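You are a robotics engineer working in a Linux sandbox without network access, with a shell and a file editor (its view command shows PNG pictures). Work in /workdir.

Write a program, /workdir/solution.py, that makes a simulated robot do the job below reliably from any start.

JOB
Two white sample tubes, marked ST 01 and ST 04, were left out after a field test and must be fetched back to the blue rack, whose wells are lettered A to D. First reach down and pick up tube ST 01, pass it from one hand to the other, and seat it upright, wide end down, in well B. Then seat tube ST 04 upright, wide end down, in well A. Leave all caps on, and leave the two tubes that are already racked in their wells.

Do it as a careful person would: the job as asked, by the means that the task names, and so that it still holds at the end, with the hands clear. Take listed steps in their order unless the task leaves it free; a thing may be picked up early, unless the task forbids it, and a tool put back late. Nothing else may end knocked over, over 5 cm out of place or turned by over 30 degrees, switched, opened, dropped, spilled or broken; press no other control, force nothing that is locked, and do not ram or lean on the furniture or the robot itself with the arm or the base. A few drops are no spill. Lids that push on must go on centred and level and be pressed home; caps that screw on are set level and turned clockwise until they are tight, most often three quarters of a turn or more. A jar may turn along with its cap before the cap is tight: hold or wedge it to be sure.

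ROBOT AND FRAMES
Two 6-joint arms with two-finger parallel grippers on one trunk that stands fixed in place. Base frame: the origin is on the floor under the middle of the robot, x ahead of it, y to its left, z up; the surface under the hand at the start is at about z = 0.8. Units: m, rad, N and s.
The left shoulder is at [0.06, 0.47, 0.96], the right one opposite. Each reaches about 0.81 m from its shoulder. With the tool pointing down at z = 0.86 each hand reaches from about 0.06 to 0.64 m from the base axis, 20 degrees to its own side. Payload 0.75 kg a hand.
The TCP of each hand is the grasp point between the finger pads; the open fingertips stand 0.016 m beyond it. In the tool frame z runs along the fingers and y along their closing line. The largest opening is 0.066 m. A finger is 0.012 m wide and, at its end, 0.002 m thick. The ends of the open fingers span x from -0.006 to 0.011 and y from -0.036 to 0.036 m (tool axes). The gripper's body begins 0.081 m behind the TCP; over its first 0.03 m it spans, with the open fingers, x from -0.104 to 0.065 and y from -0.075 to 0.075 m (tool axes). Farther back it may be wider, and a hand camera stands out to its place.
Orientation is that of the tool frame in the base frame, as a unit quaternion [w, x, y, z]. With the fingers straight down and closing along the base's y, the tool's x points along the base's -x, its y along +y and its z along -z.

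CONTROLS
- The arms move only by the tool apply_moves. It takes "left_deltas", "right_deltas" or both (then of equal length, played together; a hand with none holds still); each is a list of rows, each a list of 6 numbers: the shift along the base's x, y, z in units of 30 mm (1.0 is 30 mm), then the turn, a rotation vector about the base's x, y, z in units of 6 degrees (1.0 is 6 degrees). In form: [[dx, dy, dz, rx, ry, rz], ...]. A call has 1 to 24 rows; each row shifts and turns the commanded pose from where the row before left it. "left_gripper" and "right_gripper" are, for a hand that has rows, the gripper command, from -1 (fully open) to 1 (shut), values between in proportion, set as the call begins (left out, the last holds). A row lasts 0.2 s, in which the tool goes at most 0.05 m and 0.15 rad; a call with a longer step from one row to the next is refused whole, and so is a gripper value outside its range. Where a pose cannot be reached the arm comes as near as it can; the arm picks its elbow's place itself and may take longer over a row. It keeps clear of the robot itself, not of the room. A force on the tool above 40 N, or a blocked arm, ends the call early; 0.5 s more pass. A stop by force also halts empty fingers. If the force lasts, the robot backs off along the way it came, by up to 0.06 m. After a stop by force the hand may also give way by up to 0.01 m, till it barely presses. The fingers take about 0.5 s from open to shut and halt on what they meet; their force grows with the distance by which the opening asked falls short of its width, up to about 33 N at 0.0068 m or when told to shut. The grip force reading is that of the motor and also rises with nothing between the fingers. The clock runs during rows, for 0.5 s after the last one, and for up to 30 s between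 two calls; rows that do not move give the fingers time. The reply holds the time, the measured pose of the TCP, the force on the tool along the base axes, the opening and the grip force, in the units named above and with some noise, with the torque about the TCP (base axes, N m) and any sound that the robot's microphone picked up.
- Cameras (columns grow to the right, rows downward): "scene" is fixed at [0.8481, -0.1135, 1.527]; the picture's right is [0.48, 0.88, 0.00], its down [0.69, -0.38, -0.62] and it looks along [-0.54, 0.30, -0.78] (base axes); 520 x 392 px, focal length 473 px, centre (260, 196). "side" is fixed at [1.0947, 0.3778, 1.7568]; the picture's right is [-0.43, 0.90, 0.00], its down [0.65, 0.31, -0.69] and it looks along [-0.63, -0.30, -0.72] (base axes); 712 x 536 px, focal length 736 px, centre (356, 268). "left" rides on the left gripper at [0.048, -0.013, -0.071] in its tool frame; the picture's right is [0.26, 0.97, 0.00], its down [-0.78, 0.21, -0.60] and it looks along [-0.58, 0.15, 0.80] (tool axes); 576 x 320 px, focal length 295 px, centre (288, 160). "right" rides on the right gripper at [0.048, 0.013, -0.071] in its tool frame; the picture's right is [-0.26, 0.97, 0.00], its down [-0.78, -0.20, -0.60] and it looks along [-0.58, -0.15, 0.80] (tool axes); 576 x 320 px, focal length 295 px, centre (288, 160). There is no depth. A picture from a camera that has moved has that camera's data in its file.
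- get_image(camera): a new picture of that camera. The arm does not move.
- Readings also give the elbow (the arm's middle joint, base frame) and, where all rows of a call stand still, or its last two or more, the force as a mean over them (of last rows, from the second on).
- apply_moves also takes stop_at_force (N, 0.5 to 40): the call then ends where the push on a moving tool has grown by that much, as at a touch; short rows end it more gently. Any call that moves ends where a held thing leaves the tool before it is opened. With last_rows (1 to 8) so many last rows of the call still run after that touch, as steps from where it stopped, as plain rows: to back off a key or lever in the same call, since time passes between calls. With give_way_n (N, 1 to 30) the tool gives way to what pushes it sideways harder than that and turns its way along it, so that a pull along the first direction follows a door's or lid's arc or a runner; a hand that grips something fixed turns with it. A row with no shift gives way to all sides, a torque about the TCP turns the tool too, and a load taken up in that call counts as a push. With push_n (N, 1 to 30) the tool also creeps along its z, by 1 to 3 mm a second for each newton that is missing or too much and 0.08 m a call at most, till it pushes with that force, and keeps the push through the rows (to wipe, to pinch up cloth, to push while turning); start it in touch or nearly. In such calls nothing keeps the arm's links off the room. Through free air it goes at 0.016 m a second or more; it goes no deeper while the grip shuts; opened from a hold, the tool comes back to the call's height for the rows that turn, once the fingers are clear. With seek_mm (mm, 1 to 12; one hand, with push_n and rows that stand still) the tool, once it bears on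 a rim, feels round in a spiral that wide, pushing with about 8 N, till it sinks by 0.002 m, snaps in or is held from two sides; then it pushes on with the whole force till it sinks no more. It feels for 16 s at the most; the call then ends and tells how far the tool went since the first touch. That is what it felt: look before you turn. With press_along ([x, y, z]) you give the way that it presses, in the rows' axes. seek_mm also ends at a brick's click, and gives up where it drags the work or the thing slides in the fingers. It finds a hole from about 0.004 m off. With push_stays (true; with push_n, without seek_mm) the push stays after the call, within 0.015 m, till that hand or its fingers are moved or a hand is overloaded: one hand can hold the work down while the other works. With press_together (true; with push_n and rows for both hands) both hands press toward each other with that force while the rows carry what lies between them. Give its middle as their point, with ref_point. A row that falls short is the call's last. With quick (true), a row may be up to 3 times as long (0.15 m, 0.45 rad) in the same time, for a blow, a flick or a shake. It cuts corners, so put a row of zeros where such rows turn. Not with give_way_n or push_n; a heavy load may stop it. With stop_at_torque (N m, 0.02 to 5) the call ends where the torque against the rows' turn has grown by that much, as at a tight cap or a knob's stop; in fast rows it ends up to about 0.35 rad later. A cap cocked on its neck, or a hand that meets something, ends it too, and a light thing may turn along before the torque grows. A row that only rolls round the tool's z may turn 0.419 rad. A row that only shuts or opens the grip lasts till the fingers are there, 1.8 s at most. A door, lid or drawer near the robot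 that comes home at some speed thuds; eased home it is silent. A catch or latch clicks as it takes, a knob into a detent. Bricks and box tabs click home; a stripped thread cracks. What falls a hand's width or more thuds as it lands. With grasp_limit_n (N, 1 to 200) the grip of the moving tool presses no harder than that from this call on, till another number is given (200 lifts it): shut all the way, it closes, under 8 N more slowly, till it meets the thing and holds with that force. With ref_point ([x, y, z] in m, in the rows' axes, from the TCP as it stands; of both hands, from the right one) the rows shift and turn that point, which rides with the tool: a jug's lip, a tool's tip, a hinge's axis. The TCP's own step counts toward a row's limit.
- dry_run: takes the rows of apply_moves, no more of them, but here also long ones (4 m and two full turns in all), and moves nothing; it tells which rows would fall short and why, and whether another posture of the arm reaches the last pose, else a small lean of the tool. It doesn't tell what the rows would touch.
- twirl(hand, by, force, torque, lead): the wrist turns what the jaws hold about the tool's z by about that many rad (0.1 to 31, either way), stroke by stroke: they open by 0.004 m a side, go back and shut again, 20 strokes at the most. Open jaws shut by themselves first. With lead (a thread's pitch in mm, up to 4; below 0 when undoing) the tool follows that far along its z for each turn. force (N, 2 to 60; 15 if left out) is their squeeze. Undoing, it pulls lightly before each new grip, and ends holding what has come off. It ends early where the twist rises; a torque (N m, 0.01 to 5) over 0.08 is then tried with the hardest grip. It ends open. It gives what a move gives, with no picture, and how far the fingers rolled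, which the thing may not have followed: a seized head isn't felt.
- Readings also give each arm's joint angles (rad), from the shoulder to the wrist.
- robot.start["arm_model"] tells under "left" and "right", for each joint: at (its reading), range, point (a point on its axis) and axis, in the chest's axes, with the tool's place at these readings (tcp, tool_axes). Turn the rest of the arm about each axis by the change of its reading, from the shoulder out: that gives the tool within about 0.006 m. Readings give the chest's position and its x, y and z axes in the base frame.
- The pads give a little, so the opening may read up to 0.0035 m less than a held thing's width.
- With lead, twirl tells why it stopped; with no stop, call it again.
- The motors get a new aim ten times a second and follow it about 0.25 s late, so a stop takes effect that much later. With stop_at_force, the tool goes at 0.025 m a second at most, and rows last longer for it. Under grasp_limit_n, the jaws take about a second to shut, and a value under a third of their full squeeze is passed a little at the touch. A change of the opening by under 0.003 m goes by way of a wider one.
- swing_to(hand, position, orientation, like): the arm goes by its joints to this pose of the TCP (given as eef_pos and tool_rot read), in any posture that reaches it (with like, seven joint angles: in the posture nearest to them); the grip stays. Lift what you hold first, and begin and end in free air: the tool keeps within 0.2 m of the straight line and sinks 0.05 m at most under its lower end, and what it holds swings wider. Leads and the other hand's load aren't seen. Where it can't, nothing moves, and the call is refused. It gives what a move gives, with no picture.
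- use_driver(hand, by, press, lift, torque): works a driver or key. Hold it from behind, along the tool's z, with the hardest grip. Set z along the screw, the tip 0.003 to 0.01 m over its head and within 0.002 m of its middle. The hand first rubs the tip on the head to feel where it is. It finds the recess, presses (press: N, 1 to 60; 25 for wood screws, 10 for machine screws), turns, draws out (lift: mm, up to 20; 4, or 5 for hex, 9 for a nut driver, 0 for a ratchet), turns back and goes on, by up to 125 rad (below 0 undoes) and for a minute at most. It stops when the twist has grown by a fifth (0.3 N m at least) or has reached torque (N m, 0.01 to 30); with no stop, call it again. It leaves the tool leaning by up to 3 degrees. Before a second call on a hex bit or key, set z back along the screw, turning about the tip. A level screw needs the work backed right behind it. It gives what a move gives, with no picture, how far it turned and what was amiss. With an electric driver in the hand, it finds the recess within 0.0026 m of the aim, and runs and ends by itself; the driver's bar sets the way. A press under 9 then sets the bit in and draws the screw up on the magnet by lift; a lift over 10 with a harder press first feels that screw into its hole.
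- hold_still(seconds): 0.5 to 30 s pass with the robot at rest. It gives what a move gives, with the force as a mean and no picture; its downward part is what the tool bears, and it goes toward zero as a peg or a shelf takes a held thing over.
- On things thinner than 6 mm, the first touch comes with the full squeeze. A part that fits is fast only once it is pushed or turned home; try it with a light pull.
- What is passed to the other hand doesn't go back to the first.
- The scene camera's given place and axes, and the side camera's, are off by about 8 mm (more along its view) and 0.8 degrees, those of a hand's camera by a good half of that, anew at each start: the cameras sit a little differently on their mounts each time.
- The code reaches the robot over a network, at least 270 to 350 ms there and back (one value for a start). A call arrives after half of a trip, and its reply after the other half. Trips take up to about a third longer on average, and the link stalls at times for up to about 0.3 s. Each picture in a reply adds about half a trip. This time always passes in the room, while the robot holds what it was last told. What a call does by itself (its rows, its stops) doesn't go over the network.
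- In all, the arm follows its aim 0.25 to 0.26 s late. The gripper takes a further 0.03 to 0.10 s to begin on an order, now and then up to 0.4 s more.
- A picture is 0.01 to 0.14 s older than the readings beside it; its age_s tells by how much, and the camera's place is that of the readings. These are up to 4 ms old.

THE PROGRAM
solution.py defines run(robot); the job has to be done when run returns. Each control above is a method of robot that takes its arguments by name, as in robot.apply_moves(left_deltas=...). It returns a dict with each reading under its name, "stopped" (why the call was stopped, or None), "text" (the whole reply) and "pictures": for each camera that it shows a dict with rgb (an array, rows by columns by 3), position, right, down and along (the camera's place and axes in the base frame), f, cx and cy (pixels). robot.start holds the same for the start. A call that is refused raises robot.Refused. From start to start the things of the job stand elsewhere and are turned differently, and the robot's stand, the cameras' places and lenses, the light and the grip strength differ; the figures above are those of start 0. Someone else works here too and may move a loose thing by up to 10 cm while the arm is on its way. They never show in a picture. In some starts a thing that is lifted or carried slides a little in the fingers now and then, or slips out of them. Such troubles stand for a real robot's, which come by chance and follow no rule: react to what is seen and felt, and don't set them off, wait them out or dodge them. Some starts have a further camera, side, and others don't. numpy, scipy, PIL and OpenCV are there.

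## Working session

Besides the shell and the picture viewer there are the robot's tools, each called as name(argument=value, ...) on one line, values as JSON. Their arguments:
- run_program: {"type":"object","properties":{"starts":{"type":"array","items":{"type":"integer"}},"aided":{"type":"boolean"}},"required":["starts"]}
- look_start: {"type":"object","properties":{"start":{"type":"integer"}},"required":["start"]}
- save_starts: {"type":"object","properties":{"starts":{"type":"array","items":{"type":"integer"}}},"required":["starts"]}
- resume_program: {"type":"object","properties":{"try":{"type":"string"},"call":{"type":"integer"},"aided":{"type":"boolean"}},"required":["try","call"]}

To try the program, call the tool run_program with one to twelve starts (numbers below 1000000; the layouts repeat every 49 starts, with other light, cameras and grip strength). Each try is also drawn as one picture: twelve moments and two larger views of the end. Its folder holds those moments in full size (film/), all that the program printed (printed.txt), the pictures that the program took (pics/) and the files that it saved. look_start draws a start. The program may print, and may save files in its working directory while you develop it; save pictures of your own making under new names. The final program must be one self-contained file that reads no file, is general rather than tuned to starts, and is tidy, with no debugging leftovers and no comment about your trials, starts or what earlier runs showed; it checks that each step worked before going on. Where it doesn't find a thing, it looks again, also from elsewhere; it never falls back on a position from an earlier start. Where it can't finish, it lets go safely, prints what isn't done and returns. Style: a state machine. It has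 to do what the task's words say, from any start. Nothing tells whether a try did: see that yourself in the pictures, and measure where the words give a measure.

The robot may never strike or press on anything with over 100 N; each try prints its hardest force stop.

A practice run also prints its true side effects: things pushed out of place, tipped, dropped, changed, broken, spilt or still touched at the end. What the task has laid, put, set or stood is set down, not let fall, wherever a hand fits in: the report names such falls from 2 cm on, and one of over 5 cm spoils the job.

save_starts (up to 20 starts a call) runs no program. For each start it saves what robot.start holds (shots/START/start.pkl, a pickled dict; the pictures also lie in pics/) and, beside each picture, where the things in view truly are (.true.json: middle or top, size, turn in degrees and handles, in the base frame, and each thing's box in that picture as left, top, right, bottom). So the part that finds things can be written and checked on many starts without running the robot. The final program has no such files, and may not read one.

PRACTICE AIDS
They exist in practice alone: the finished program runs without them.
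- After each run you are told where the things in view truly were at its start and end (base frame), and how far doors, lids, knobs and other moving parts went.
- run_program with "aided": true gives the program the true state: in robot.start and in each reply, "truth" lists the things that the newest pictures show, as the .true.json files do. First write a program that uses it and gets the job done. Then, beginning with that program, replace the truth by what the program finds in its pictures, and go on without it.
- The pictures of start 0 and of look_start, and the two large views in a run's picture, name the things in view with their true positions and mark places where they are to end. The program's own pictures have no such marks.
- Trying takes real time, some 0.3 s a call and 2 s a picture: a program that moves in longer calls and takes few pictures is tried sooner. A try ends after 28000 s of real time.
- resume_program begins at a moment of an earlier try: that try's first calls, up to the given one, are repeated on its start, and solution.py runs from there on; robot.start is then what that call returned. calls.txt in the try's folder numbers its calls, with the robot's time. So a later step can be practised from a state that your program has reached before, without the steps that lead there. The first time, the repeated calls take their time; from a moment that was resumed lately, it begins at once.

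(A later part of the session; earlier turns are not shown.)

run_program(starts=[1,2,3,4,5,6], aided=true)

```text
start 1: the program ran to its end; ended at 253 s after 152 calls; force stops 0; side effects: none; picture: runs/008_start1/film.png
truly, at the start (base frame, m): sample tube middle [0.577, 0.164, 0.895], turned 166.0 degrees; rack well B top [0.534, -0.082, 0.808], turned -90.0 degrees; sample tube middle [0.355, 0.085, 0.895], turned 123.0 degrees; rack well A top [0.534, -0.016, 0.808], turned -90.0 degrees; tube cap middle [0.355, 0.085, 0.986], turned 123.0 degrees; tube cap middle [0.534, -0.148, 0.995], turned -80.0 degrees; tube cap middle [0.534, -0.214, 0.995], turned -105.0 degrees; sample tube middle [0.534, -0.148, 0.903], turned -80.0 degrees; sample tube middle [0.534, -0.214, 0.903], turned -105.0 degrees; blue tube rack middle [0.53, -0.115, 0.819], turned -90.0 degrees; tube cap middle [0.577, 0.164, 0.986], turned 166.0 degrees; crust crumb middle [0.505, 0.209, 0.804], turned -71.0 degrees; crust crumb middle [0.519, 0.237, 0.804], turned -37.0 degrees; crust crumb middle [0.555, 0.197, 0.803], turned 88.0 degrees; crust crumb middle [0.564, 0.212, 0.803], turned 82.0 degrees; crust crumb middle [0.614, 0.138, 0.803], turned -87.0 degrees
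truly, at the end (base frame, m): sample tube middle [0.535, -0.082, 0.903], turned 10.0 degrees; rack well B top [0.534, -0.082, 0.808], turned -90.0 degrees; sample tube middle [0.534, -0.016, 0.903], turned 128.0 degrees; rack well A top [0.534, -0.016, 0.808], turned -90.0 degrees; tube cap middle [0.534, -0.214, 0.995], turned -105.0 degrees; tube cap middle [0.534, -0.148, 0.995], turned -80.0 degrees; sample tube middle [0.534, -0.214, 0.903], turned -105.0 degrees; tube cap middle [0.535, -0.082, 0.995], turned 10.0 degrees; sample tube middle [0.534, -0.148, 0.903], turned -80.0 degrees; crust crumb middle [0.505, 0.209, 0.804], turned -71.0 degrees; grey rock core middle [0.545, -0.551, 0.809], turned -90.0 degrees; brown rock core middle [0.545, -0.591, 0.809], turned -90.0 degrees; crust crumb middle [0.584, 0.248, 0.804], turned 28.0 degrees; white core tray middle [0.545, -0.59, 0.806], turned -90.0 degrees; crust crumb middle [0.564, 0.212, 0.803], turned 82.0 degrees; crust crumb middle [0.555, 0.197, 0.803], turned 88.0 degrees
truly, parts that move: tester power switch turns from 0 (shut) to 18 (open) degrees: -0 at the start, -0 to -0 on the way, -0 at the end
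Both tubes are seated in their wells.

start 2: the program ran to its end; ended at 643 s after 365 calls; force stops 0; side effects: none; picture: runs/008_start2/film.png
truly, at the start (base frame, m): sample tube middle [0.539, 0.145, 0.895], turned 32.0 degrees; rack well B top [0.534, -0.082, 0.808], turned -90.0 degrees; sample tube middle [0.466, 0.069, 0.895], turned -77.0 degrees; rack well A top [0.534, -0.016, 0.808], turned -90.0 degrees; tube cap middle [0.464, 0.069, 0.987], turned -77.0 degrees; tube cap middle [0.534, -0.148, 0.995], turned -80.0 degrees; tube cap middle [0.534, -0.214, 0.995], turned -105.0 degrees; tube cap middle [0.539, 0.145, 0.986], turned 32.0 degrees; sample tube middle [0.534, -0.148, 0.903], turned -80.0 degrees; sample tube middle [0.534, -0.214, 0.903], turned -105.0 degrees; blue tube rack middle [0.53, -0.115, 0.819], turned -90.0 degrees; crust crumb middle [0.505, 0.209, 0.804], turned -71.0 degrees; crust crumb middle [0.519, 0.237, 0.804], turned -37.0 degrees; crust crumb middle [0.584, 0.248, 0.804], turned 28.0 degrees; crust crumb middle [0.554, 0.321, 0.804], turned 0.0 degrees; crust crumb middle [0.677, 0.041, 0.803], turned 41.0 degrees
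truly, at the end (base frame, m): sample tube middle [0.535, -0.082, 0.903], turned -111.0 degrees; rack well B top [0.534, -0.082, 0.808], turned -90.0 degrees; sample tube middle [0.532, -0.015, 0.903], turned -112.0 degrees; rack well A top [0.534, -0.016, 0.808], turned -90.0 degrees; tube cap middle [0.534, -0.214, 0.995], turned -105.0 degrees; tube cap middle [0.534, -0.148, 0.995], turned -80.0 degrees; sample tube middle [0.534, -0.214, 0.903], turned -105.0 degrees; tube cap middle [0.535, -0.082, 0.995], turned -111.0 degrees; crust crumb middle [0.519, 0.237, 0.804], turned -37.0 degrees; sample tube middle [0.534, -0.148, 0.903], turned -80.0 degrees; grey rock core middle [0.545, -0.551, 0.809], turned -90.0 degrees; crust crumb middle [0.584, 0.248, 0.804], turned 28.0 degrees; brown rock core middle [0.545, -0.591, 0.809], turned -90.0 degrees; white core tray middle [0.545, -0.59, 0.806], turned -90.0 degrees; tube cap middle [0.532, -0.015, 0.995], turned -112.0 degrees; cream rock core middle [0.545, -0.631, 0.809], turned -90.0 degrees
truly, parts that move: tester power switch turns from 0 (shut) to 18 (open) degrees: -0 at the start, -0 to -0 on the way, -0 at the end
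Could not bring the tube over its well: it found no way there; nothing moved
Could not lower the tube into its well: the tube cannot be made out at the rack
Could not lower the tube into its well: the tube cannot be made out at the rack
Could not lower the tube into its well: the tube cannot be made out at the rack
Could not lower the tube into its well: the tube cannot be made out at the rack
Could not lower the tube into its well: the tube cannot be made out at the rack
Could not lower the tube into its well: the tube cannot be made out at the rack
Could not release the tube: the tube cannot be made out at the rack
Both tubes are seated in their wells.

start 3: the program ran to its end; ended at 242 s after 148 calls; force stops 0; side effects: none; picture: runs/008_start3/film.png
truly, at the start (base frame, m): sample tube middle [0.579, 0.148, 0.895], turned 119.0 degrees; rack well B top [0.534, -0.082, 0.808], turned -90.0 degrees; sample tube middle [0.316, 0.088, 0.895], turned -82.0 degrees; rack well A top [0.534, -0.016, 0.808], turned -90.0 degrees; tube cap middle [0.534, -0.148, 0.995], turned -80.0 degrees; tube cap middle [0.316, 0.088, 0.986], turned -82.0 degrees; tube cap middle [0.534, -0.214, 0.995], turned -105.0 degrees; sample tube middle [0.534, -0.148, 0.903], turned -80.0 degrees; sample tube middle [0.534, -0.214, 0.903], turned -105.0 degrees; gravel stone middle [0.487, 0.776, 0.805], turned 44.0 degrees; blue tube rack middle [0.53, -0.115, 0.819], turned -90.0 degrees; gravel stone middle [0.497, 0.79, 0.803], turned -33.0 degrees; pebble middle [0.496, 0.813, 0.804], turned -47.0 degrees; gravel stone middle [0.493, 0.839, 0.805], turned -20.0 degrees; gravel stone middle [0.486, 0.866, 0.804], turned 48.0 degrees; pebble middle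 [0.517, 0.793, 0.804], turned -64.0 degrees
truly, at the end (base frame, m): sample tube middle [0.535, -0.084, 0.903], turned -45.0 degrees; rack well B top [0.534, -0.082, 0.808], turned -90.0 degrees; sample tube middle [0.533, -0.017, 0.903], turned -71.0 degrees; rack well A top [0.534, -0.016, 0.808], turned -90.0 degrees; tube cap middle [0.534, -0.214, 0.995], turned -105.0 degrees; tube cap middle [0.534, -0.148, 0.995], turned -80.0 degrees; sample tube middle [0.534, -0.214, 0.903], turned -105.0 degrees; tube cap middle [0.535, -0.084, 0.995], turned -45.0 degrees; crust crumb middle [0.557, 0.365, 0.804], turned -38.0 degrees; crust crumb middle [0.554, 0.321, 0.804], turned 0.0 degrees; sample tube middle [0.534, -0.148, 0.903], turned -80.0 degrees; crust crumb middle [0.573, 0.441, 0.803], turned -72.0 degrees; crust crumb middle [0.519, 0.237, 0.804], turned -37.0 degrees; crust crumb middle [0.505, 0.209, 0.804], turned -71.0 degrees; grey rock core middle [0.545, -0.551, 0.809], turned -90.0 degrees; crust crumb middle [0.584, 0.248, 0.804], turned 28.0 degrees
Both tubes are seated in their wells.

start 4: the program ran to its end; ended at 22 s after 10 calls; force stops 0; side effects: none; picture: runs/008_start4/film.png
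truly, at the start (base frame, m): sample tube middle [0.524, 0.271, 0.895], turned -168.0 degrees; rack well B top [0.534, -0.082, 0.808], turned -90.0 degrees; sample tube middle [0.292, 0.188, 0.895], turned 36.0 degrees; rack well A top [0.534, -0.016, 0.808], turned -90.0 degrees; tube cap middle [0.292, 0.188, 0.986], turned 36.0 degrees; tube cap middle [0.524, 0.271, 0.986], turned -168.0 degrees; tube cap middle [0.534, -0.148, 0.995], turned -80.0 degrees; tube cap middle [0.534, -0.214, 0.995], turned -105.0 degrees; sample tube middle [0.534, -0.148, 0.903], turned -80.0 degrees; crust crumb middle [0.519, 0.237, 0.804], turned -37.0 degrees; crust crumb middle [0.505, 0.209, 0.804], turned -71.0 degrees; crust crumb middle [0.554, 0.321, 0.804], turned 0.0 degrees; crust crumb middle [0.557, 0.365, 0.804], turned -38.0 degrees; blue tube rack middle [0.53, -0.115, 0.819], turned -90.0 degrees; sample tube middle [0.534, -0.214, 0.903], turned -105.0 degrees; crust crumb middle [0.564, 0.212, 0.803], turned 82.0 degrees
truly, at the end (base frame, m): sample tube middle [0.524, 0.271, 0.895], turned -168.0 degrees; rack well B top [0.534, -0.082, 0.808], turned -90.0 degrees; sample tube middle [0.292, 0.188, 0.895], turned 36.0 degrees; rack well A top [0.534, -0.016, 0.808], turned -90.0 degrees; tube cap middle [0.292, 0.188, 0.986], turned 36.0 degrees; tube cap middle [0.524, 0.271, 0.986], turned -168.0 degrees; crust crumb middle [0.505, 0.209, 0.804], turned -71.0 degrees; crust crumb middle [0.519, 0.237, 0.804], turned -37.0 degrees; crust crumb middle [0.555, 0.197, 0.803], turned 88.0 degrees; crust crumb middle [0.564, 0.212, 0.803], turned 82.0 degrees; tube cap middle [0.534, -0.148, 0.995], turned -80.0 degrees; crust crumb middle [0.584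, 0.248, 0.804], turned 28.0 degrees; tube cap middle [0.534, -0.214, 0.995], turned -105.0 degrees; sample tube middle [0.534, -0.148, 0.903], turned -80.0 degrees; crust crumb middle [0.614, 0.138, 0.803], turned -87.0 degrees; crust crumb middle [0.635, 0.159, 0.801], turned 26.0 degrees
Traceback (most recent call last):
  File "solution.py", line 1694, in run
    try: Job(p).run()
         ~~~~~~~~~~^^
  File "solution.py", line 1361, in run
    state = getattr(self, state.name.lower())()
  File "solution.py", line 1658, in g
    try: return f(self)
                ~^^^^^^
  File "solution.py", line 1410, in identify
    hand = hands[attempt % 3 == 2 and length(hands[1].shoulder - middle) < 0.75]
           ~~~~~^^^^^^^^^^^^^^^^^^^^^^^^^^^^^^^^^^^^^^^^^^^^^^^^^^^^^^^^^^^^^^^^
TypeError: list indices must be integers or slices, not numpy.bool

start 5: the program ran to its end; ended at 313 s after 199 calls; force stops 0; side effects: none; picture: runs/008_start5/film.png
truly, at the start (base frame, m): sample tube middle [0.631, 0.284, 0.895], turned 175.0 degrees; rack well B top [0.584, -0.082, 0.808], turned -90.0 degrees; sample tube middle [0.483, 0.167, 0.895], turned -134.0 degrees; rack well A top [0.584, -0.016, 0.808], turned -90.0 degrees; tube cap middle [0.584, -0.148, 0.995], turned -80.0 degrees; tube cap middle [0.483, 0.167, 0.986], turned -134.0 degrees; sample tube middle [0.584, -0.148, 0.903], turned -80.0 degrees; tube cap middle [0.584, -0.214, 0.995], turned -105.0 degrees; blue tube rack middle [0.58, -0.115, 0.819], turned -90.0 degrees; sample tube middle [0.584, -0.214, 0.903], turned -105.0 degrees; crust crumb middle [0.555, 0.209, 0.804], turned -71.0 degrees; gravel stone middle [0.537, 0.776, 0.805], turned 44.0 degrees;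 pebble middle [0.546, 0.813, 0.804], turned -47.0 degrees; gravel stone middle [0.543, 0.839, 0.805], turned -20.0 degrees; gravel stone middle [0.536, 0.866, 0.804], turned 48.0 degrees; crust crumb middle [0.569, 0.237, 0.804], turned -37.0 degrees
truly, at the end (base frame, m): sample tube middle [0.586, -0.082, 0.903], turned 7.0 degrees; rack well B top [0.586, -0.082, 0.808], turned -91.0 degrees; sample tube middle [0.585, -0.015, 0.903], turned -148.0 degrees; rack well A top [0.586, -0.016, 0.808], turned -91.0 degrees; tube cap middle [0.584, -0.214, 0.995], turned -106.0 degrees; tube cap middle [0.585, -0.148, 0.995], turned -81.0 degrees; sample tube middle [0.584, -0.214, 0.903], turned -106.0 degrees; tube cap middle [0.586, -0.082, 0.995], turned 7.0 degrees; crust crumb middle [0.607, 0.365, 0.804], turned -38.0 degrees; crust crumb middle [0.604, 0.321, 0.804], turned 0.0 degrees; crust crumb middle [0.569, 0.237, 0.804], turned -37.0 degrees; crust crumb middle [0.555, 0.209, 0.804], turned -71.0 degrees; sample tube middle [0.585, -0.148, 0.903], turned -81.0 degrees; grey rock core middle [0.595, -0.551, 0.809], turned -90.0 degrees; crust crumb middle [0.616, 0.543, 0.804], turned -83.0 degrees; crust crumb middle [0.634, 0.248, 0.804], turned 28.0 degrees
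Both tubes are seated in their wells.

start 6: the program ran to its end; ended at 264 s after 155 calls; force stops 0; side effects: none; picture: runs/008_start6/film.png
truly, at the start (base frame, m): sample tube middle [0.543, 0.276, 0.895], turned -87.0 degrees; rack well B top [0.584, -0.082, 0.808], turned -90.0 degrees; sample tube middle [0.421, 0.048, 0.895], turned -29.0 degrees; rack well A top [0.584, -0.016, 0.808], turned -90.0 degrees; tube cap middle [0.421, 0.048, 0.986], turned -29.0 degrees; tube cap middle [0.543, 0.276, 0.986], turned -87.0 degrees; tube cap middle [0.584, -0.148, 0.995], turned -80.0 degrees; tube cap middle [0.584, -0.214, 0.995], turned -105.0 degrees; sample tube middle [0.584, -0.148, 0.903], turned -80.0 degrees; sample tube middle [0.584, -0.214, 0.903], turned -105.0 degrees; blue tube rack middle [0.58, -0.115, 0.819], turned -90.0 degrees; crust crumb middle [0.555, 0.209, 0.804], turned -71.0 degrees; crust crumb middle [0.569, 0.237, 0.804], turned -37.0 degrees; crust crumb middle [0.605, 0.197, 0.803], turned 88.0 degrees; crust crumb middle [0.614, 0.212, 0.803], turned 82.0 degrees; crust crumb middle [0.607, 0.365, 0.804], turned -38.0 degrees
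truly, at the end (base frame, m): sample tube middle [0.582, -0.082, 0.903], turned 119.0 degrees; rack well B top [0.583, -0.082, 0.808], turned -90.0 degrees; sample tube middle [0.583, -0.016, 0.903], turned -55.0 degrees; rack well A top [0.583, -0.016, 0.808], turned -90.0 degrees; tube cap middle [0.584, -0.214, 0.995], turned -105.0 degrees; tube cap middle [0.584, -0.148, 0.995], turned -80.0 degrees; sample tube middle [0.584, -0.214, 0.903], turned -105.0 degrees; tube cap middle [0.582, -0.082, 0.995], turned 119.0 degrees; crust crumb middle [0.569, 0.237, 0.804], turned -37.0 degrees; sample tube middle [0.584, -0.148, 0.903], turned -80.0 degrees; crust crumb middle [0.555, 0.209, 0.804], turned -71.0 degrees; grey rock core middle [0.595, -0.551, 0.809], turned -90.0 degrees; crust crumb middle [0.634, 0.248, 0.804], turned 28.0 degrees; crust crumb middle [0.614, 0.212, 0.803], turned 82.0 degrees
truly, parts that move: green test button slides from 0 (shut) to 4 (open) mm: -0 at the start, -0 to -0 on the way, -0 at the end
Both tubes are seated in their wells.
```

```bash
cd /workdir; cat runs/008_start1/log.txt | cut -c1-190
```

```text
   0.0 #0 == SURVEY None None
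   0.0 #2   tie None (76, 95, [1.4, -0.2, 6.4])
   0.0 #2   tie None (92, 121, [-1.3, 0.2, 4.8])
   0.0 #2   stock True [ 0.533 -0.115  0.8  ] [(None, [0.354, 0.086, 0.8], [0.0, 0.0, 1.0]), (None, [0.576, 0.165, 0.8], [0.0, 0.0, 1.0])] [([0.577, 0.164, 0.895], 0), ([0.355, 0.085, 0.895]
   0.0 #2   track 1 ('like 0.94 31/34', [0.2, -0.1, 0.4], [-0.1, -0.0, -0.0])
   0.0 #2   label [0.35 0.09 0.8 ] None
   0.0 #2   track 2 ('like 0.97 32/34', [0.2, 0.1, -1.2], [0.1, 0.1, -0.0])
   0.0 #2   label [0.58 0.17 0.8 ] None
   0.0 #2   track 3 ('like 0.88 31/34', [1.6, -1.4, -1.5], [0.2, 0.4, -0.0])
   0.0 #2   label [0.36 0.08 0.8 ] ('ST 04', np.float64(1.0))
   0.0 #2   track 4 ('like 0.85 29/34', [1.1, -2.4, -1.6], [-0.2, 0.3, -0.0])
   0.0 #2   label [0.58 0.16 0.8 ] ('ST 01', np.float64(1.0))
   0.0 #2 == IDENTIFY None None
   0.0 #2 == CHOOSE None None
   0.0 #2   route right 2 cpu 0.0 q [14.9, -27.5, 108.1, 0.1, 69.4, -0.1] p [ 0.36 -0.39  1.13]
  11.8 #5   arrived right miss [0.9, -1.1, 0.3] dq [-0.2, -0.3, 0.4, -0.1, -0.8, -0.2]
  11.8 #5 == REACH left ST 01
  11.8 #5   route left 2 cpu 0.0 q [30.7, 23.4, 62.4, -1.2, 81.0, 2.2] p [0.509 0.208 1.039]
  14.5 #7   arrived left miss [5.0, -0.5, 4.0] dq [-0.2, -0.1, -0.4, -0.3, -0.9, -0.5]
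  14.5 #8   track 5 ('like 0.95 31/34', [0.1, -0.2, 0.4], [-0.1, -0.1, -0.0])
  14.5 #8   track 6 ('like 0.96 33/34', [-0.1, 0.4, -1.7], [-0.1, -0.1, -0.0])
  14.5 #9   track 7 ('like 0.78 30/34', [0.2, 3.5, -2.3], [0.4, -1.4, -0.0])
  14.5 #9   error left [-1.1, -0.9, 0.8] [1.0, -1.0, -0.2]
  14.5 #9   route left 4 cpu 0.1 q [30.7, 19.8, 124.1, 1.6, -30.8, -1.7] p [0.507 0.207 0.902]
  23.6 #13   arrived left miss [3.3, -3.9, 3.2] dq [0.3, 0.2, -0.8, 0.7, -0.2, -0.6]
  23.6 #13 == GRASP left ST 01
  23.6 #14   track 8 ('like 0.85 23/25', [-1.5, -5.0, -6.8], [0.1, -0.1, -0.0])
  23.6 #14   error left [-0.0, 4.4, 6.8] [1.0, -1.1, -0.2]
  27.0 #15   glided left True lead [0.2, -0.2, -0.7, 0.3, -0.2, -0.2] miss [2.3, -0.2, 0.0] [-0.0, -0.1, 0.2]
  27.0 #16   track 9 ('like 0.62 19/23', [2.1, 0.1, -0.1], [0.2, -0.2, -0.0])
  27.0 #16   error left [-2.1, 4.2, 6.7] [1.0, -1.4, -0.3]
  31.2 #18   glided left True lead [-0.4, -0.3, -0.5, -0.7, -0.4, 0.4] miss [-0.3, 0.6, 0.8] [-0.0, 0.1, 0.0]
  31.2 #19   track 10 ('like 0.35 11/13', [1.5, 0.1, 0.4], [-0.4, 0.3, -0.0])
  31.2 #19   error left [-3.7, 4.2, 6.3] [1.0, -1.0, -0.3]
  31.2 #19   glided left True lead [-0.4, -0.3, -0.5, -0.7, -0.4, 0.4] miss [-0.6, 1.0, 1.4] [-0.4, -0.3, -0.0]
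  34.2 #20   closed left 0.0152
  34.2 #20 == LIFT left ST 01
  37.8 #22   glided left True lead [-0.2, -2.6, -1.2, -0.6, 0.3, 0.5] miss [-0.0, -0.2, -0.4] [0.1, -0.1, 0.1]
  37.8 #23   slide 11 0.0015000000000000568
  37.8 #23   grip left h 98.8 off [3.7, 0.1] pitch 22.4 roll 0.4 0.0152
  37.8 #23 == PRESENT left ST 01
  37.8 #23   route left 4 cpu 0.1 q [26.0, 42.3, 58.0, 68.2, 76.9, -96.9] p [0.496 0.056 1.008]
  46.8 #27   arrived left miss [3.3, -0.4, 8.5] dq [-0.2, -0.3, -0.6, 0.9, -0.1, -0.4]
  46.8 #28   slide 12 5.551115123125783e-17
  46.8 #28   grip left h 98.8 off [3.7, 0.1] pitch 22.4 roll 0.4 0.0147
  46.8 #28 == REACH right ST 01
  46.8 #28   route right 4 cpu 0.1 q [37.7, 22.0, 93.8, -65.1, -36.8, 56.5] p [ 0.472 -0.015  1.06 ]
  56.1 #34   arrived right miss [2.6, 1.9, 4.9] dq [-0.0, 0.2, -1.0, -0.1, -0.0, 0.4]
  56.1 #34 == GRASP right ST 01
  56.1 #35   track 13 ('like 0.63 14/15', [3.2, -12.6, -1.4], [-1.9, -1.8, -0.1])
  56.1 #35   error right [-2.3, 13.3, 4.5] [-0.2, 2.3, 1.2]
  59.1 #36   glided right True lead [0.1, -0.3, -0.7, 0.7, 0.1, -0.3] miss [0.4, 0.3, -0.2] [0.2, -0.0, -0.3]
  59.1 #37   track 14 ('like 0.58 12/14', [0.4, 1.6, 1.6], [-0.7, -1.4, -0.0])
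  59.1 #37   error right [-2.6, 12.2, 4.2] [-0.2, 3.8, 1.4]
  61.8 #38   glided right True lead [0.0, -0.4, -0.7, 0.2, -0.0, 0.1] miss [0.7, 0.3, 0.2] [0.0, 0.0, 0.3]
  61.8 #39   track 15 ('like 0.58 12/14', [0.6, 1.6, 2.5], [0.1, 0.1, 0.0])
  61.8 #39   error right [-3.2, 10.5, 2.0] [-0.2, 3.7, 1.4]
  61.8 #39   glided right True lead [0.0, -0.4, -0.7, 0.2, -0.0, 0.1] miss [-0.2, 1.5, 3.1] [-0.2, 0.1, 0.3]
  64.8 #40   closed right 0.0139
  64.8 #40 == LET_GO right ST 01
  70.4 #42   glided left True lead [-0.2, -2.9, 0.1, 0.2, 0.2, -0.0] miss [-0.7, 1.9, -0.9] [0.7, 0.1, -0.1]
  70.4 #43   slide 16 0.0015000000000000568
  70.4 #43   grip right h 150.7 off [-0.6, 0.9] pitch 7.5 roll 0.1 0.0139
  70.4 #43 == HOVER right ST 01
  70.4 #43   route right 4 cpu 0.3 q [58.9, 39.6, 71.4, 86.4, -69.9, -70.4] p [ 0.523 -0.065  1.032]
  84.1 #46   arrived right miss [0.0, 2.2, 6.1] dq [0.2, 0.1, -1.1, -0.0, -0.5, -0.5]
  84.1 #46   route left 2 cpu 0.0 q [32.2, 40.3, 51.5, 24.9, 73.1, -59.0] p [0.519 0.086 0.965]
  87.4 #47   arrived left miss [3.2, -3.9, 7.0] dq [0.1, -0.1, -0.9, 0.2, -0.4, 0.0]
  87.4 #47 == ALIGN right ST 01
  87.4 #48   tie left (64, 75, [-3.3, 1.0, 4.4])
  87.4 #49   tie None (61, 77, [0.1, 0.0, 0.0])
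  87.4 #49   track 17 ('like 0.56 43/53', [-11.5, 3.9, 1.9], [-4.0, 1.1, -0.1])
  87.4 #49   measure foot [-4.0, 19.1, 71.0] c [-9.9, 21.2, 70.8] tilt [-3.5, 1.3] TRUE c [-9.0, 21.0, 71.0] tilt 4 ft [0.878, 1.071]
  87.4 #49   error right [-3.4, 9.1, 3.5] [-0.1, -0.5, 1.1]
  91.5 #50   glided right True lead [-0.2, -3.3, 0.4, -0.4, 0.0, 0.6] miss [-0.0, -4.1, -1.9] [0.3, 0.1, 0.3]
  91.5 #51   tie left (58, 72, [0.3, 0.2, -0.0])
  91.5 #52   tie None (64, 83, [0.1, -0.0, 0.2])
  91.5 #52   track 18 ('like 0.61 45/54', [-0.0, -0.7, 0.1], [-0.1, -0.0, -0.0])
  91.5 #52   measure foot [0.6, 2.8, 54.1] c [0.2, 3.2, 54.1] tilt [-0.2, 0.2] TRUE c [0.0, 3.0, 54.0] tilt 0 ft [0.862, 1.052]
  91.5 #52   error right [-3.2, 8.4, 4.0] [-0.1, -0.6, 1.1]
 100.7 #57   glided right True lead [0.2, -3.2, -0.3, -0.5, -0.2, 0.4] miss [-0.2, -0.4, 1.0] [0.1, -0.1, 0.1]
 100.7 #58   tie left (57, 70, [-0.1, 0.4, 0.2])
 100.7 #59   tie None (64, 83, [0.1, -0.0, 0.0])
 100.7 #59   track 19 ('like 0.63 43/57', [-0.5, 0.7, -0.5], [-0.3, 0.0, -0.0])
 100.7 #59   measure foot [0.1, 0.7, 35.5] c [-0.2, 0.9, 35.5] tilt [-0.2, 0.2] TRUE c [0.0, 1.0, 36.0] tilt 0 ft [0.844, 1.034]
 100.7 #59   error right [-3.8, 9.1, 3.4] [-0.1, -0.9, 1.1]
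 100.7 #59 == LOWER right ST 01
 105.7 #61   glided right True lead [-0.1, -0.7, -0.2, -0.3, 0.2, -0.4] miss [0.9, -0.9, 0.7] [0.1, 0.0, 0.1]
 107.4 #62   glided right True lead [-0.3, -0.6, 0.0, -0.5, 0.3, -0.1] miss [0.5, -0.9, 2.6] [0.2, -0.1, 0.1]
 110.4 #64   glided right True lead [-0.1, -0.6, 0.1, -0.5, -0.1, 0.3] miss [-0.8, -0.2, 2.8] [-0.2, -0.0, -0.2]
 110.4 #65   tie left (48, 66, [-0.0, 0.3, 0.2])
 110.4 #66   tie None (56, 85, [0.1, 0.0, 0.1])
 110.4 #66   track 20 ('like 0.69 46/55', [0.1, -0.4, -0.7], [0.2, 0.2, -0.0])
 110.4 #66   measure foot [0.4, -0.1, 16.6] c [0.8, -0.1, 16.6] tilt [0.2, 0.0] TRUE c [1.0, 0.0, 17.0] tilt 1 ft [0.825, 1.015]
 110.4 #66   error right [-3.5, 8.8, 2.9] [-0.1, -0.7, 0.9]
 114.6 #67   glided right True lead [0.0, -0.3, 0.3, -0.7, -0.2, 0.7] miss [-0.9, -0.1, -0.5] [0.1, -0.2, -0.1]
 114.6 #68   tie left (49, 65, [0.2, -0.6, -0.2])
 114.6 #69   tie None (53, 77, [0.1, 0.1, 0.1])
 114.6 #69   track 21 ('like 0.65 41/50', [0.0, 0.1, 0.6], [0.0, -0.1, -0.0])
 114.6 #69   measure foot [0.4, 0.1, 0.1] c [0.7, 0.1, 0.1] tilt [0.2, 0.0] TRUE c [1.0, 0.0, 1.0] tilt 0 ft [0.808, 0.999]
 114.6 #69   error right [-3.5, 8.8, 3.4] [-0.1, -0.7, 1.0]
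 114.6 #69 == RELEASE right ST 01
 122.1 #71   glided right True lead [0.1, -3.0, 0.2, -0.3, -0.3, 0.3] miss [-1.3, 0.1, 1.9] [0.1, 0.2, -0.1]
 124.2 #73   tie left (49, 65, [-0.2, 0.2, 0.1])
 124.2 #74   tie None (55, 76, [0.1, -0.0, 0.2])
 124.2 #74   track 22 ('like 0.84 51/59', [-0.7, 0.2, -0.3], [-0.4, 0.0, -0.0])
 124.2 #74   measure foot [0.6, 0.2, -0.2] c [0.2, 0.3, -0.2] tilt [-0.2, 0.1] TRUE c [1.0, 0.0, -0.0] tilt 0 ft [0.808, 0.998]
 124.2 #74 == CHOOSE right ST 01
 124.2 #74   route right 4 cpu 0.2 q [14.9, -27.5, 108.1, 0.1, 69.4, -0.1] p [ 0.36 -0.39  1.13]
 138.7 #81   arrived right miss [-0.5, -2.0, -0.1] dq [-0.2, -0.1, -0.0, -0.1, 0.3, 0.3]
 138.7 #81 == REACH left ST 04
 138.7 #81   route left 4 cpu 0.1 q [49.3, 27.4, 58.4, 6.1, 118.9, -1.6] p [0.311 0.149 1.04 ]
 145.4 #83   arrived left miss [0.2, -2.5, 2.5] dq [0.2, 0.1, -0.9, -0.0, 0.3, 0.2]
 145.4 #84   track 23 ('like 0.97 33/34', [0.3, -0.2, 0.4], [-0.0, -0.0, -0.0])
 145.4 #84   track 24 ('like 0.95 29/34', [-1.3, 0.8, -0.5], [1.3, -0.7, -0.0])
 145.4 #85   track 25 ('like 0.90 28/34', [5.0, 1.4, 1.9], [-1.1, -1.2, -0.0])
 145.4 #85   error left [-2.9, -2.4, -1.1] [0.6, -1.4, 0.5]
 145.4 #85   route left 4 cpu 0.1 q [52.0, -4.8, 141.0, 0.4, -8.8, -0.3] p [0.307 0.154 0.926]
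 154.6 #88   arrived left miss [0.6, 1.0, -3.7] dq [-0.2, 0.4, 0.5, -0.4, -1.0, 0.5]
 154.6 #88 == GRASP left ST 04
 154.6 #89   track 26 ('like 0.83 20/24', [1.7, -2.4, -5.5], [-1.6, 0.2, -0.0])
 154.6 #89   error left [-3.4, -1.1, 6.9] [1.3, -0.3, -0.4]
 159.2 #91   glided left True lead [0.2, -0.2, -0.4, 0.3, -0.6, -0.3] miss [-1.3, 0.2, -1.6] [0.0, 0.3, 0.5]
 159.2 #92   track 27 ('like 0.75 17/22', [-2.0, -2.3, 1.1], [0.1, 0.5, -0.0])
 159.2 #92   error left [-1.6, 1.3, 5.9] [1.1, 0.1, -0.1]
 163.3 #94   glided left True lead [-0.2, -0.0, -0.9, -2.6, 0.2, 2.4] miss [1.1, 0.7, -1.0] [0.2, 0.3, 0.3]
 163.3 #95   track 28 ('like 0.42 12/13', [0.7, -0.1, 0.5], [0.2, -0.1, -0.0])
 163.3 #95   error left [-2.3, 1.5, 5.4] [1.0, -0.1, 0.0]
 163.3 #95   glided left True lead [-0.2, -0.0, -0.9, -2.6, 0.2, 2.4] miss [0.0, 1.4, -0.0] [0.1, 0.4, 0.4]
 166.3 #96   closed left 0.0147
 166.3 #96 == LIFT left ST 04
 168.5 #97   glided left True lead [-0.1, -2.4, -1.0, -5.1, 0.3, 5.3] miss [-0.1, -1.3, 3.0] [-0.2, 0.2, 1.7]
 168.5 #98   slide 29 0.0010000000000000564
 168.5 #98   grip left h 124.7 off [3.9, -1.9] pitch 35.9 roll 0.1 0.0147
 168.5 #98 == HOVER left ST 04
 168.5 #98   route left 4 cpu 0.2 q [44.5, 33.1, 68.2, 0.6, 24.6, -1.5] p [ 5.370e-01 -1.000e-03  1.002e+00]
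 173.9 #101   arrived left miss [2.4, -5.3, 9.4] dq [0.1, 0.1, -1.4, 0.1, -0.2, 0.2]
 173.9 #101   route right 2 cpu 0.0 q [41.5, 10.9, 100.2, 14.7, 36.8, -27.7] p [ 0.416 -0.114  0.97 ]
 178.2 #102   arrived right miss [2.0, 5.0, 3.7] dq [0.4, 0.3, -0.7, -0.2, -0.6, 0.3]
 178.2 #102 == ALIGN left ST 04
 178.2 #103   tie right (35, 53, [-5.4, 6.4, 5.2])
 178.2 #104   tie None (51, 70, [-0.0, -0.0, -0.2])
 178.2 #104   track 30 ('like 0.67 39/53', [-1.1, -3.2, 1.4], [-0.3, -0.2, -0.0])
 178.2 #104   measure foot [-4.1, 23.7, 68.1] c [-3.4, 21.7, 68.1] tilt [0.4, -1.2] TRUE c [-4.0, 23.0, 66.0] tilt 1 ft [0.873, 1.064]
 178.2 #104   error left [-3.5, -2.1, 6.9] [0.8, -0.1, 0.3]
 182.0 #105   glided left True lead [0.2, -0.6, -0.8, -0.1, -0.5, 0.2] miss [-0.9, -0.2, 2.1] [-0.1, -0.2, -0.0]
 182.0 #106   tie right (29, 42, [0.3, 0.5, -1.2])
 182.0 #107   tie None (45, 63, [-0.1, -0.0, -0.3])
 182.0 #107   track 31 ('like 0.72 42/56', [-0.1, -0.2, -0.7], [0.3, -0.4, -0.0])
 182.0 #107   measure foot [-0.3, 0.9, 49.2] c [0.5, 0.2, 49.2] tilt [0.5, -0.4] TRUE c [0.0, 1.0, 48.0] tilt 0 ft [0.856, 1.046]
 182.0 #107   error left [-3.6, -2.2, 6.1] [0.8, 0.3, 0.4]
 194.1 #114   glided left False lead [-0.3, -0.6, -0.3, -0.3, -0.3, 0.2] miss [0.3, 0.5, 3.0] [-0.3, -0.2, 0.5]
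 194.1 #115   tie right (29, 50, [-0.2, -0.0, -0.1])
 194.1 #116   tie None (42, 64, [-0.1, 0.1, -0.4])
 194.1 #116   track 32 ('like 0.75 44/57', [-0.8, 1.0, 0.8], [-0.5, -0.0, -0.0])
 194.1 #116   measure foot [-0.4, 1.0, 34.8] c [-0.9, 0.6, 34.8] tilt [-0.3, -0.3] TRUE c [-1.0, 1.0, 33.0] tilt 0 ft [0.841, 1.031]
 194.1 #116   error left [-4.4, -1.1, 6.9] [0.6, -0.0, 0.6]
 194.1 #116 == LOWER left ST 04
 203.8 #121   glided left True lead [0.1, -3.2, 0.0, 0.0, -0.6, 0.2] miss [-0.1, -0.1, 0.0] [0.2, -0.1, -0.4]
 205.4 #122   glided left True lead [0.0, -0.7, 0.3, 0.3, -0.3, -0.2] miss [-0.5, 0.9, 1.4] [0.2, -0.0, -0.2]
 207.0 #123   glided left True lead [0.0, -0.8, 0.2, 0.3, -0.4, -0.4] miss [0.2, 0.0, 1.4] [-0.2, -0.2, -0.0]
 207.0 #124   tie right (30, 51, [0.4, -0.0, -0.6])
 207.0 #125   tie None (35, 62, [0.0, 0.1, 0.3])
 207.0 #125   track 33 ('like 0.78 43/54', [0.3, -0.6, -0.0], [0.3, 0.1, -0.0])
 207.0 #125   measure foot [-0.9, -0.4, 18.6] c [-0.1, -0.5, 18.6] tilt [0.5, -0.1] TRUE c [0.0, 0.0, 16.0] tilt 1 ft [0.824, 1.014]
 207.0 #125   error left [-4.1, -1.7, 6.9] [0.7, 0.2, 0.4]
 220.1 #132   glided left False lead [-0.5, 0.7, 0.7, 0.3, 0.1, -0.5] miss [0.1, 0.8, -3.5] [0.4, 0.2, 0.2]
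 220.1 #133   tie right (27, 44, [0.5, 0.2, -0.2])
 220.1 #134   tie None (36, 59, [-0.1, 0.3, 0.0])
 220.1 #134   track 34 ('like 0.75 39/54', [-0.3, 0.1, 0.7], [0.2, -0.5, 0.0])
 220.1 #134   measure foot [-0.2, -0.4, 3.2] c [-0.3, -0.6, 3.2] tilt [-0.0, -0.1] TRUE c [0.0, 0.0, -0.0] tilt 0 ft [0.808, 0.999]
 220.1 #134   error left [-4.4, -1.5, 7.6] [0.6, 0.6, 0.6]
 233.4 #141   glided left False lead [-0.4, 0.9, 0.7, 1.2, -0.1, -1.1] miss [-0.5, -0.4, -4.1] [0.2, 0.1, -0.1]
 233.4 #142   tie right (27, 46, [-0.0, 0.2, 0.2])
 233.4 #143   tie None (35, 58, [0.2, 0.4, 0.3])
 233.4 #143   track 35 ('like 0.77 41/54', [-0.3, -0.0, -0.1], [0.2, 0.1, -0.0])
 233.4 #143   measure foot [0.0, -0.3, 3.0] c [0.1, 0.2, 2.9] tilt [0.1, 0.3] TRUE c [1.0, 1.0, 1.0] tilt 1 ft [0.808, 0.999]
 233.4 #143   error left [-4.7, -1.5, 7.4] [0.7, 0.7, 0.4]
 233.4 #143 == RELEASE left ST 04
 239.9 #145   glided left True lead [-0.2, -2.7, 0.3, 0.7, -0.4, -0.7] miss [-0.7, 0.6, -2.9] [0.2, -0.0, -0.3]
 241.9 #147   tie right (30, 47, [-0.4, -0.2, 0.0])
 241.9 #148   tie None (35, 58, [0.1, 0.4, 0.2])
 241.9 #148   track 36 ('like 0.91 50/60', [-0.5, -0.4, -0.1], [-0.2, -0.1, 0.0])
 241.9 #148   measure foot [-0.0, -0.6, 2.8] c [-0.3, -0.2, 2.8] tilt [-0.2, 0.2] TRUE c [0.0, 0.0, -0.0] tilt 0 ft [0.808, 0.998]
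 241.9 #148 == CHOOSE left ST 04
 241.9 #148 == FINISH left ST 04
 241.9 #148   route left 2 cpu 0.0 q [14.9, -27.5, 108.1, 0.1, 69.4, -0.1] p [0.36 0.39 1.13]
 248.2 #151   arrived left miss [-0.5, 1.2, -1.4] dq [-0.2, -0.1, 0.3, -0.1, 0.1, 0.0]
 248.2 #151   route right 2 cpu 0.0 q [14.9, -27.5, 108.1, 0.1, 69.4, -0.1] p [ 0.36 -0.39  1.13]
 252.4 #152   arrived right miss [0.8, -0.7, 0.0] dq [0.2, 0.2, -0.2, -0.5, 0.3, 0.9]
 252.4 #152 END real 522 cpu 34 pics 45
```

View /workdir/runs/008_start1/film.png

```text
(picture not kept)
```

```bash
cd /workdir; grep -E "==|SETBACK|measure|tie|track|STOP|TEXT|SOUND|slide|grip" runs/008_start2/log.txt | cut -c1-170 | sed -n 1,150p
```

```text
   0.0 #0 == SURVEY None None
   0.0 #2   tie None (74, 85, [-4.7, -2.8, -5.0])
   0.0 #2   tie None (67, 94, [3.4, 5.4, -7.1])
   0.0 #2   track 1 ('like 0.98 31/34', [0.0, -0.1, -0.2], [0.1, 0.4, -0.0])
   0.0 #2   track 2 ('like 0.98 30/34', [-0.2, -1.2, -0.2], [-0.9, 0.3, -0.0])
   0.0 #2   track 3 ('like 1.00 30/34', [0.2, 0.1, 0.3], [-0.1, 0.4, -0.0])
   0.0 #2   track 4 ('like 1.00 31/34', [0.1, -0.1, 0.1], [-0.6, 0.2, -0.0])
   0.0 #2 == IDENTIFY None None
   0.0 #3   track 5 ('like 0.84 31/34', [6.2, 13.6, 8.9], [-1.5, 2.2, -0.1])
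  11.7 #6   track 6 None
  11.7 #6   track 7 ('like 0.85 32/34', [13.2, 4.2, 5.7], [-2.9, 1.8, -0.1])
  15.0 #8   track 8 ('like 0.81 31/34', [6.5, 3.8, 7.5], [-2.8, 2.8, -0.1])
  15.0 #8 == CHOOSE None None
  20.7 #11 == REACH left ST 01
  23.1 #13   track 9 ('like 0.98 30/34', [-0.1, 0.2, -0.7], [0.1, 0.5, -0.0])
  23.1 #13   track 10 ('like 0.99 32/34', [-0.8, -0.7, -1.7], [-1.2, 0.5, -0.0])
  23.1 #14   track 11 ('like 0.85 29/34', [8.4, 8.0, 2.8], [-2.2, 1.1, -0.1])
  33.3 #18 == GRASP left ST 01
  33.3 #19   track 12 ('like 0.89 21/26', [-11.6, 4.3, 11.6], [3.0, 3.0, -0.2])
  37.8 #22   track 13 ('like 0.68 19/22', [-0.3, -2.9, -1.2], [-1.1, 1.0, -0.0])
  42.3 #25   track 14 ('like 0.32 11/12', [0.6, -1.0, 1.2], [-0.4, 0.3, -0.0])
  45.5 #26 == LIFT left ST 01
  48.0 #28   slide 15 5.551115123125783e-17
  48.0 #28   grip left h 100.2 off [3.7, 0.2] pitch 22.5 roll 0.1 0.0148
  48.0 #28 == PRESENT left ST 01
  59.5 #36   slide 16 5.551115123125783e-17
  59.5 #36   grip left h 100.2 off [3.7, 0.2] pitch 22.5 roll 0.1 0.0147
  59.5 #36 == REACH right ST 01
  67.6 #38 == GRASP right ST 01
  67.6 #39   track 17 ('like 0.83 19/20', [9.4, 15.7, 2.7], [-1.0, -1.7, -0.1])
  71.3 #41   track 18 ('like 0.65 16/16', [1.2, 3.3, 0.5], [0.2, -1.7, -0.1])
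  75.8 #44   track 19 ('like 0.52 14/14', [0.7, 0.9, 1.0], [-0.5, 1.2, 0.0])
  79.0 #45 == LET_GO right ST 01
  85.5 #49   slide 20 0.000500000000000056
  85.5 #49   grip right h 157.5 off [1.8, 0.3] pitch 21.1 roll -0.1 0.0139
  85.5 #49 == HOVER right ST 01
 110.6 #58 == ALIGN right ST 01
 110.6 #59   tie left (61, 109, [32.2, 15.5, -27.2])
 110.6 #60   tie None (57, 76, [0.1, -0.1, 0.3])
 110.6 #60   track 21 ('like 0.49 35/52', [9.9, -29.0, 1.3], [-1.4, -0.8, 0.0])
 110.6 #60   measure foot [10.0, -7.1, 67.7] c [9.0, -8.0, 67.7] tilt [-0.6, -0.6] TRUE c [9.0, -9.0, 67.0] tilt 1 ft [0.874, 1.065]
 114.6 #62   tie left (45, 63, [-0.2, 0.6, 0.1])
 114.6 #63   tie None (61, 80, [-0.0, -0.0, -0.0])
 114.6 #63   track 22 ('like 0.42 33/43', [1.6, -1.3, -0.6], [0.7, -0.5, -0.0])
 114.6 #63   measure foot [1.5, -0.4, 51.0] c [2.5, -1.4, 50.9] tilt [0.6, -0.6] TRUE c [1.0, -2.0, 50.0] tilt 0 ft [0.858, 1.049]
 118.5 #65   tie left (45, 63, [0.0, -0.1, 0.2])
 118.5 #66   tie None (57, 80, [0.1, -0.1, 0.3])
 118.5 #66   track 23 ('like 0.41 30/43', [-0.6, 0.4, 0.3], [-0.2, 0.8, -0.0])
 118.5 #67   tie None (38, 69, [0.0, 0.0, -0.2])
 118.5 #67   track 24 ('like 0.50 43/64', [-1.6, 0.7, 0.3], [-0.6, 0.9, -0.0])
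 118.5 #67   measure foot [-0.4, -0.7, 34.9] c [-0.8, 1.0, 34.9] tilt [-0.2, 1.0] TRUE c [-1.0, 0.0, 33.0] tilt 0 ft [0.841, 1.031]
 118.5 #67 == LOWER right ST 01
 142.6 #80   tie left (40, 62, [0.5, -0.2, -0.3])
 142.6 #81   tie None (57, 82, [0.1, -0.1, 0.4])
 142.6 #81   track 25 ('like 0.48 32/38', [1.7, -0.2, 0.7], [0.9, -0.5, -0.0])
 142.6 #81   measure foot [-0.7, 1.0, 19.6] c [0.9, 0.5, 19.6] tilt [1.0, -0.3] TRUE c [0.0, 0.0, 19.0] tilt 1 ft [0.827, 1.017]
 156.6 #89   tie left (41, 63, [-0.4, 0.6, -0.8])
 156.6 #90   tie None (52, 74, [-0.3, -0.0, -0.3])
 156.6 #90   track 26 ('like 0.50 26/36', [-0.4, -0.1, -0.3], [0.1, -0.3, -0.0])
 156.6 #90   measure foot [0.1, 0.6, 2.0] c [-0.0, 0.1, 2.0] tilt [-0.1, -0.3] TRUE c [-1.0, -1.0, 1.0] tilt 2 ft [0.808, 1.0]
 156.6 #90 == RELEASE right ST 01
 165.8 #94   tie left (46, 64, [-0.3, 0.4, 0.5])
 165.8 #95   tie None (50, 75, [-0.3, -0.1, -0.3])
 165.8 #95   track 27 ('like 0.88 45/56', [1.9, 1.4, -0.7], [0.1, 0.9, -0.0])
 165.8 #95   measure foot [1.8, -0.1, 1.3] c [1.8, 1.0, 1.3] tilt [0.0, 0.6] TRUE c [1.0, 0.0, -0.0] tilt 0 ft [0.808, 0.998]
 165.8 #95 == CHOOSE right ST 01
 176.8 #97 == REACH left ST 04
 184.2 #100   track 28 ('like 0.97 28/34', [-1.1, 0.3, -1.4], [0.2, -0.2, 0.0])
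 184.2 #100   track 29 ('like 0.99 31/34', [-0.9, -0.7, -1.9], [-1.3, 0.5, -0.0])
 184.2 #101   track 30 ('like 0.86 27/34', [6.6, -9.0, 4.7], [-3.0, 6.0, -0.4])
 195.7 #106 == GRASP left ST 04
 195.7 #107   track 31 ('like 0.75 21/23', [-8.6, 7.4, 14.5], [-1.5, 0.1, -0.0])
 200.2 #110   track 32 ('like 0.73 20/22', [0.9, 0.1, 1.7], [-0.8, 0.3, -0.0])
 203.3 #112   track 33 ('like 0.32 13/16', [0.7, 0.0, 2.3], [1.3, -1.2, -0.0])
 206.6 #113 == LIFT left ST 04
 210.6 #116   slide 34 0.0010000000000000564
 210.6 #116   grip left h 125.1 off [3.4, -0.9] pitch 19.9 roll 0.2 0.0138
 210.6 #116 == HOVER left ST 04
 212.9 #117 == RECOVER left ST 04
 217.1 #119 == SURVEY left ST 04
 217.1 #121   tie None (52, 73, [-0.6, 0.9, -0.3])
 217.1 #121   tie None None
 217.1 #121 == IDENTIFY left ST 04
 217.1 #121 == CHOOSE left ST 04
 217.1 #121 == HOVER left ST 04
 233.4 #125 == ALIGN left ST 04
 233.4 #126   tie right (53, 75, [5.3, 4.3, -4.7])
 233.4 #127   tie None (45, 72, [0.1, -0.1, 0.1])
 233.4 #127   track 35 ('like 0.45 41/50', [-1.2, -0.6, 16.3], [-0.1, 6.4, -0.2])
 233.4 #127   measure foot [-3.9, 9.0, 82.3] c [-3.0, 17.7, 81.9] tilt [0.6, 5.2] TRUE c [-4.0, 18.0, 79.0] tilt 5 ft [0.885, 1.079]
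 239.6 #130   tie right (48, 66, [-1.2, -0.3, 0.0])
 239.6 #131   tie None (39, 66, [0.1, -0.1, -0.1])
 239.6 #131   track 36 ('like 0.47 39/52', [-0.5, 0.3, -0.9], [0.4, -0.6, -0.0])
 239.6 #131   measure foot [-0.8, 2.4, 48.4] c [0.1, 1.2, 48.4] tilt [0.5, -0.7] TRUE c [0.0, 1.0, 47.0] tilt 1 ft [0.854, 1.045]
 246.5 #135   tie right (45, 64, [-0.4, -0.1, -0.2])
 246.5 #136   tie None (39, 66, [0.1, -0.1, -0.2])
 246.5 #136   track 37 ('like 0.48 40/49', [0.0, 0.5, -0.2], [-0.0, 0.3, -0.0])
 246.5 #136   measure foot [0.2, -0.9, 36.7] c [-0.2, -0.2, 36.7] tilt [-0.2, 0.4] TRUE c [-1.0, 0.0, 35.0] tilt 0 ft [0.843, 1.033]
 246.5 #136 == LOWER left ST 04
 255.7 #141   tie right (38, 57, [-0.1, 0.1, -0.1])
 255.7 #142   tie None (33, 63, [0.0, -0.1, 0.0])
 255.7 #142   track 38 ('like 0.55 46/54', [0.2, -0.5, 0.1], [-0.2, -0.2, -0.0])
 255.7 #142   measure foot [-0.3, -0.7, 18.0] c [-0.5, -1.0, 18.0] tilt [-0.1, -0.2] TRUE c [-1.0, -1.0, 17.0] tilt 0 ft [0.824, 1.015]
 260.2 #144   tie right (47, 65, [0.5, 0.1, -0.0])
 260.2 #145   tie None None
 260.2 #146   tie None None
 260.2 #146 !! SETBACK the tube cannot be made out at the rack
 260.2 #146 == RECOVER left ST 04
 272.9 #150 == SURVEY left ST 04
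 272.9 #152   tie None (40, 65, [-0.6, 0.7, -0.5])
 272.9 #152   tie None None
 272.9 #152 == IDENTIFY left ST 04
 272.9 #152 == CHOOSE left ST 04
 272.9 #152 == HOVER left ST 04
 284.8 #154 == ALIGN left ST 04
 284.8 #155   tie right (44, 67, [-3.7, 1.4, -2.5])
 284.8 #156   tie None (40, 69, [0.1, -0.1, 0.6])
 284.8 #156   track 39 ('like 0.49 43/56', [1.0, -0.8, -0.5], [0.7, -0.3, -0.0])
 284.8 #156   measure foot [-0.2, 19.4, 70.3] c [0.6, 18.6, 70.3] tilt [0.5, -0.5] TRUE c [-1.0, 19.0, 68.0] tilt 0 ft [0.876, 1.066]
 290.4 #159   tie right (38, 58, [0.3, -0.3, -0.0])
 290.4 #160   tie None (36, 66, [0.1, -0.1, 0.3])
 290.4 #160   track 40 ('like 0.63 39/60', [1.0, -0.8, 3.8], [0.1, -0.2, -0.0])
 290.4 #160   measure foot [0.5, 0.0, 53.2] c [1.1, -0.3, 53.2] tilt [0.4, -0.2] TRUE c [0.0, 0.0, 48.0] tilt 0 ft [0.856, 1.047]
 295.9 #163   tie right (38, 54, [-0.4, -0.1, -0.4])
 295.9 #164   tie None (35, 66, [-0.0, -0.1, 0.1])
 295.9 #164   track 41 ('like 0.64 46/55', [-1.6, 0.8, -4.0], [-0.7, 0.7, -0.0])
 295.9 #164   measure foot [0.1, -1.4, 30.8] c [-1.5, -0.3, 30.8] tilt [-0.9, 0.7] TRUE c [-2.0, 0.0, 30.0] tilt 1 ft [0.837, 1.028]
 307.1 #171   tie right (35, 54, [-0.6, 0.1, -0.0])
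 307.1 #172   tie None (38, 65, [-0.1, 0.0, -0.0])
 307.1 #172   track 42 ('like 0.61 48/59', [-0.2, 1.0, 0.1], [-0.0, 0.5, -0.0])
 307.1 #172   measure foot [-0.1, -0.8, 34.8] c [0.1, -0.3, 34.8] tilt [0.1, 0.3] TRUE c [0.0, -1.0, 34.0] tilt 0 ft [0.841, 1.032]
 307.1 #172 == LOWER left ST 04
 322.0 #180   tie right (28, 48, [0.2, 0.1, 0.4])
 322.0 #181   tie None None
 322.0 #182   tie None None
 322.0 #182 !! SETBACK the tube cannot be made out at the rack
 322.0 #182 == RECOVER left ST 04
 333.3 #185 == SURVEY left ST 04
 333.3 #187   tie None (40, 64, [-0.0, 0.1, 0.2])
 333.3 #187   tie None None
 333.3 #187 == IDENTIFY left ST 04
 333.3 #187 == CHOOSE left ST 04
 333.3 #187 == HOVER left ST 04
 346.0 #189 == ALIGN left ST 04
 346.0 #190   tie right (68, 86, [-5.9, 1.0, 2.9])
 346.0 #191   tie None (41, 67, [0.0, -0.0, 0.2])
 346.0 #191   track 43 ('like 0.40 37/47', [-0.1, -0.4, 0.7], [0.0, -0.2, -0.0])
 346.0 #191   measure foot [0.8, 20.6, 71.2] c [0.5, 19.8, 71.2] tilt [-0.2, -0.5] TRUE c [0.0, 20.0, 69.0] tilt 1 ft [0.876, 1.067]
 351.8 #194   tie right (64, 79, [0.5, 0.0, 0.3])
 351.8 #195   tie None (39, 64, [0.0, -0.0, -0.2])
```

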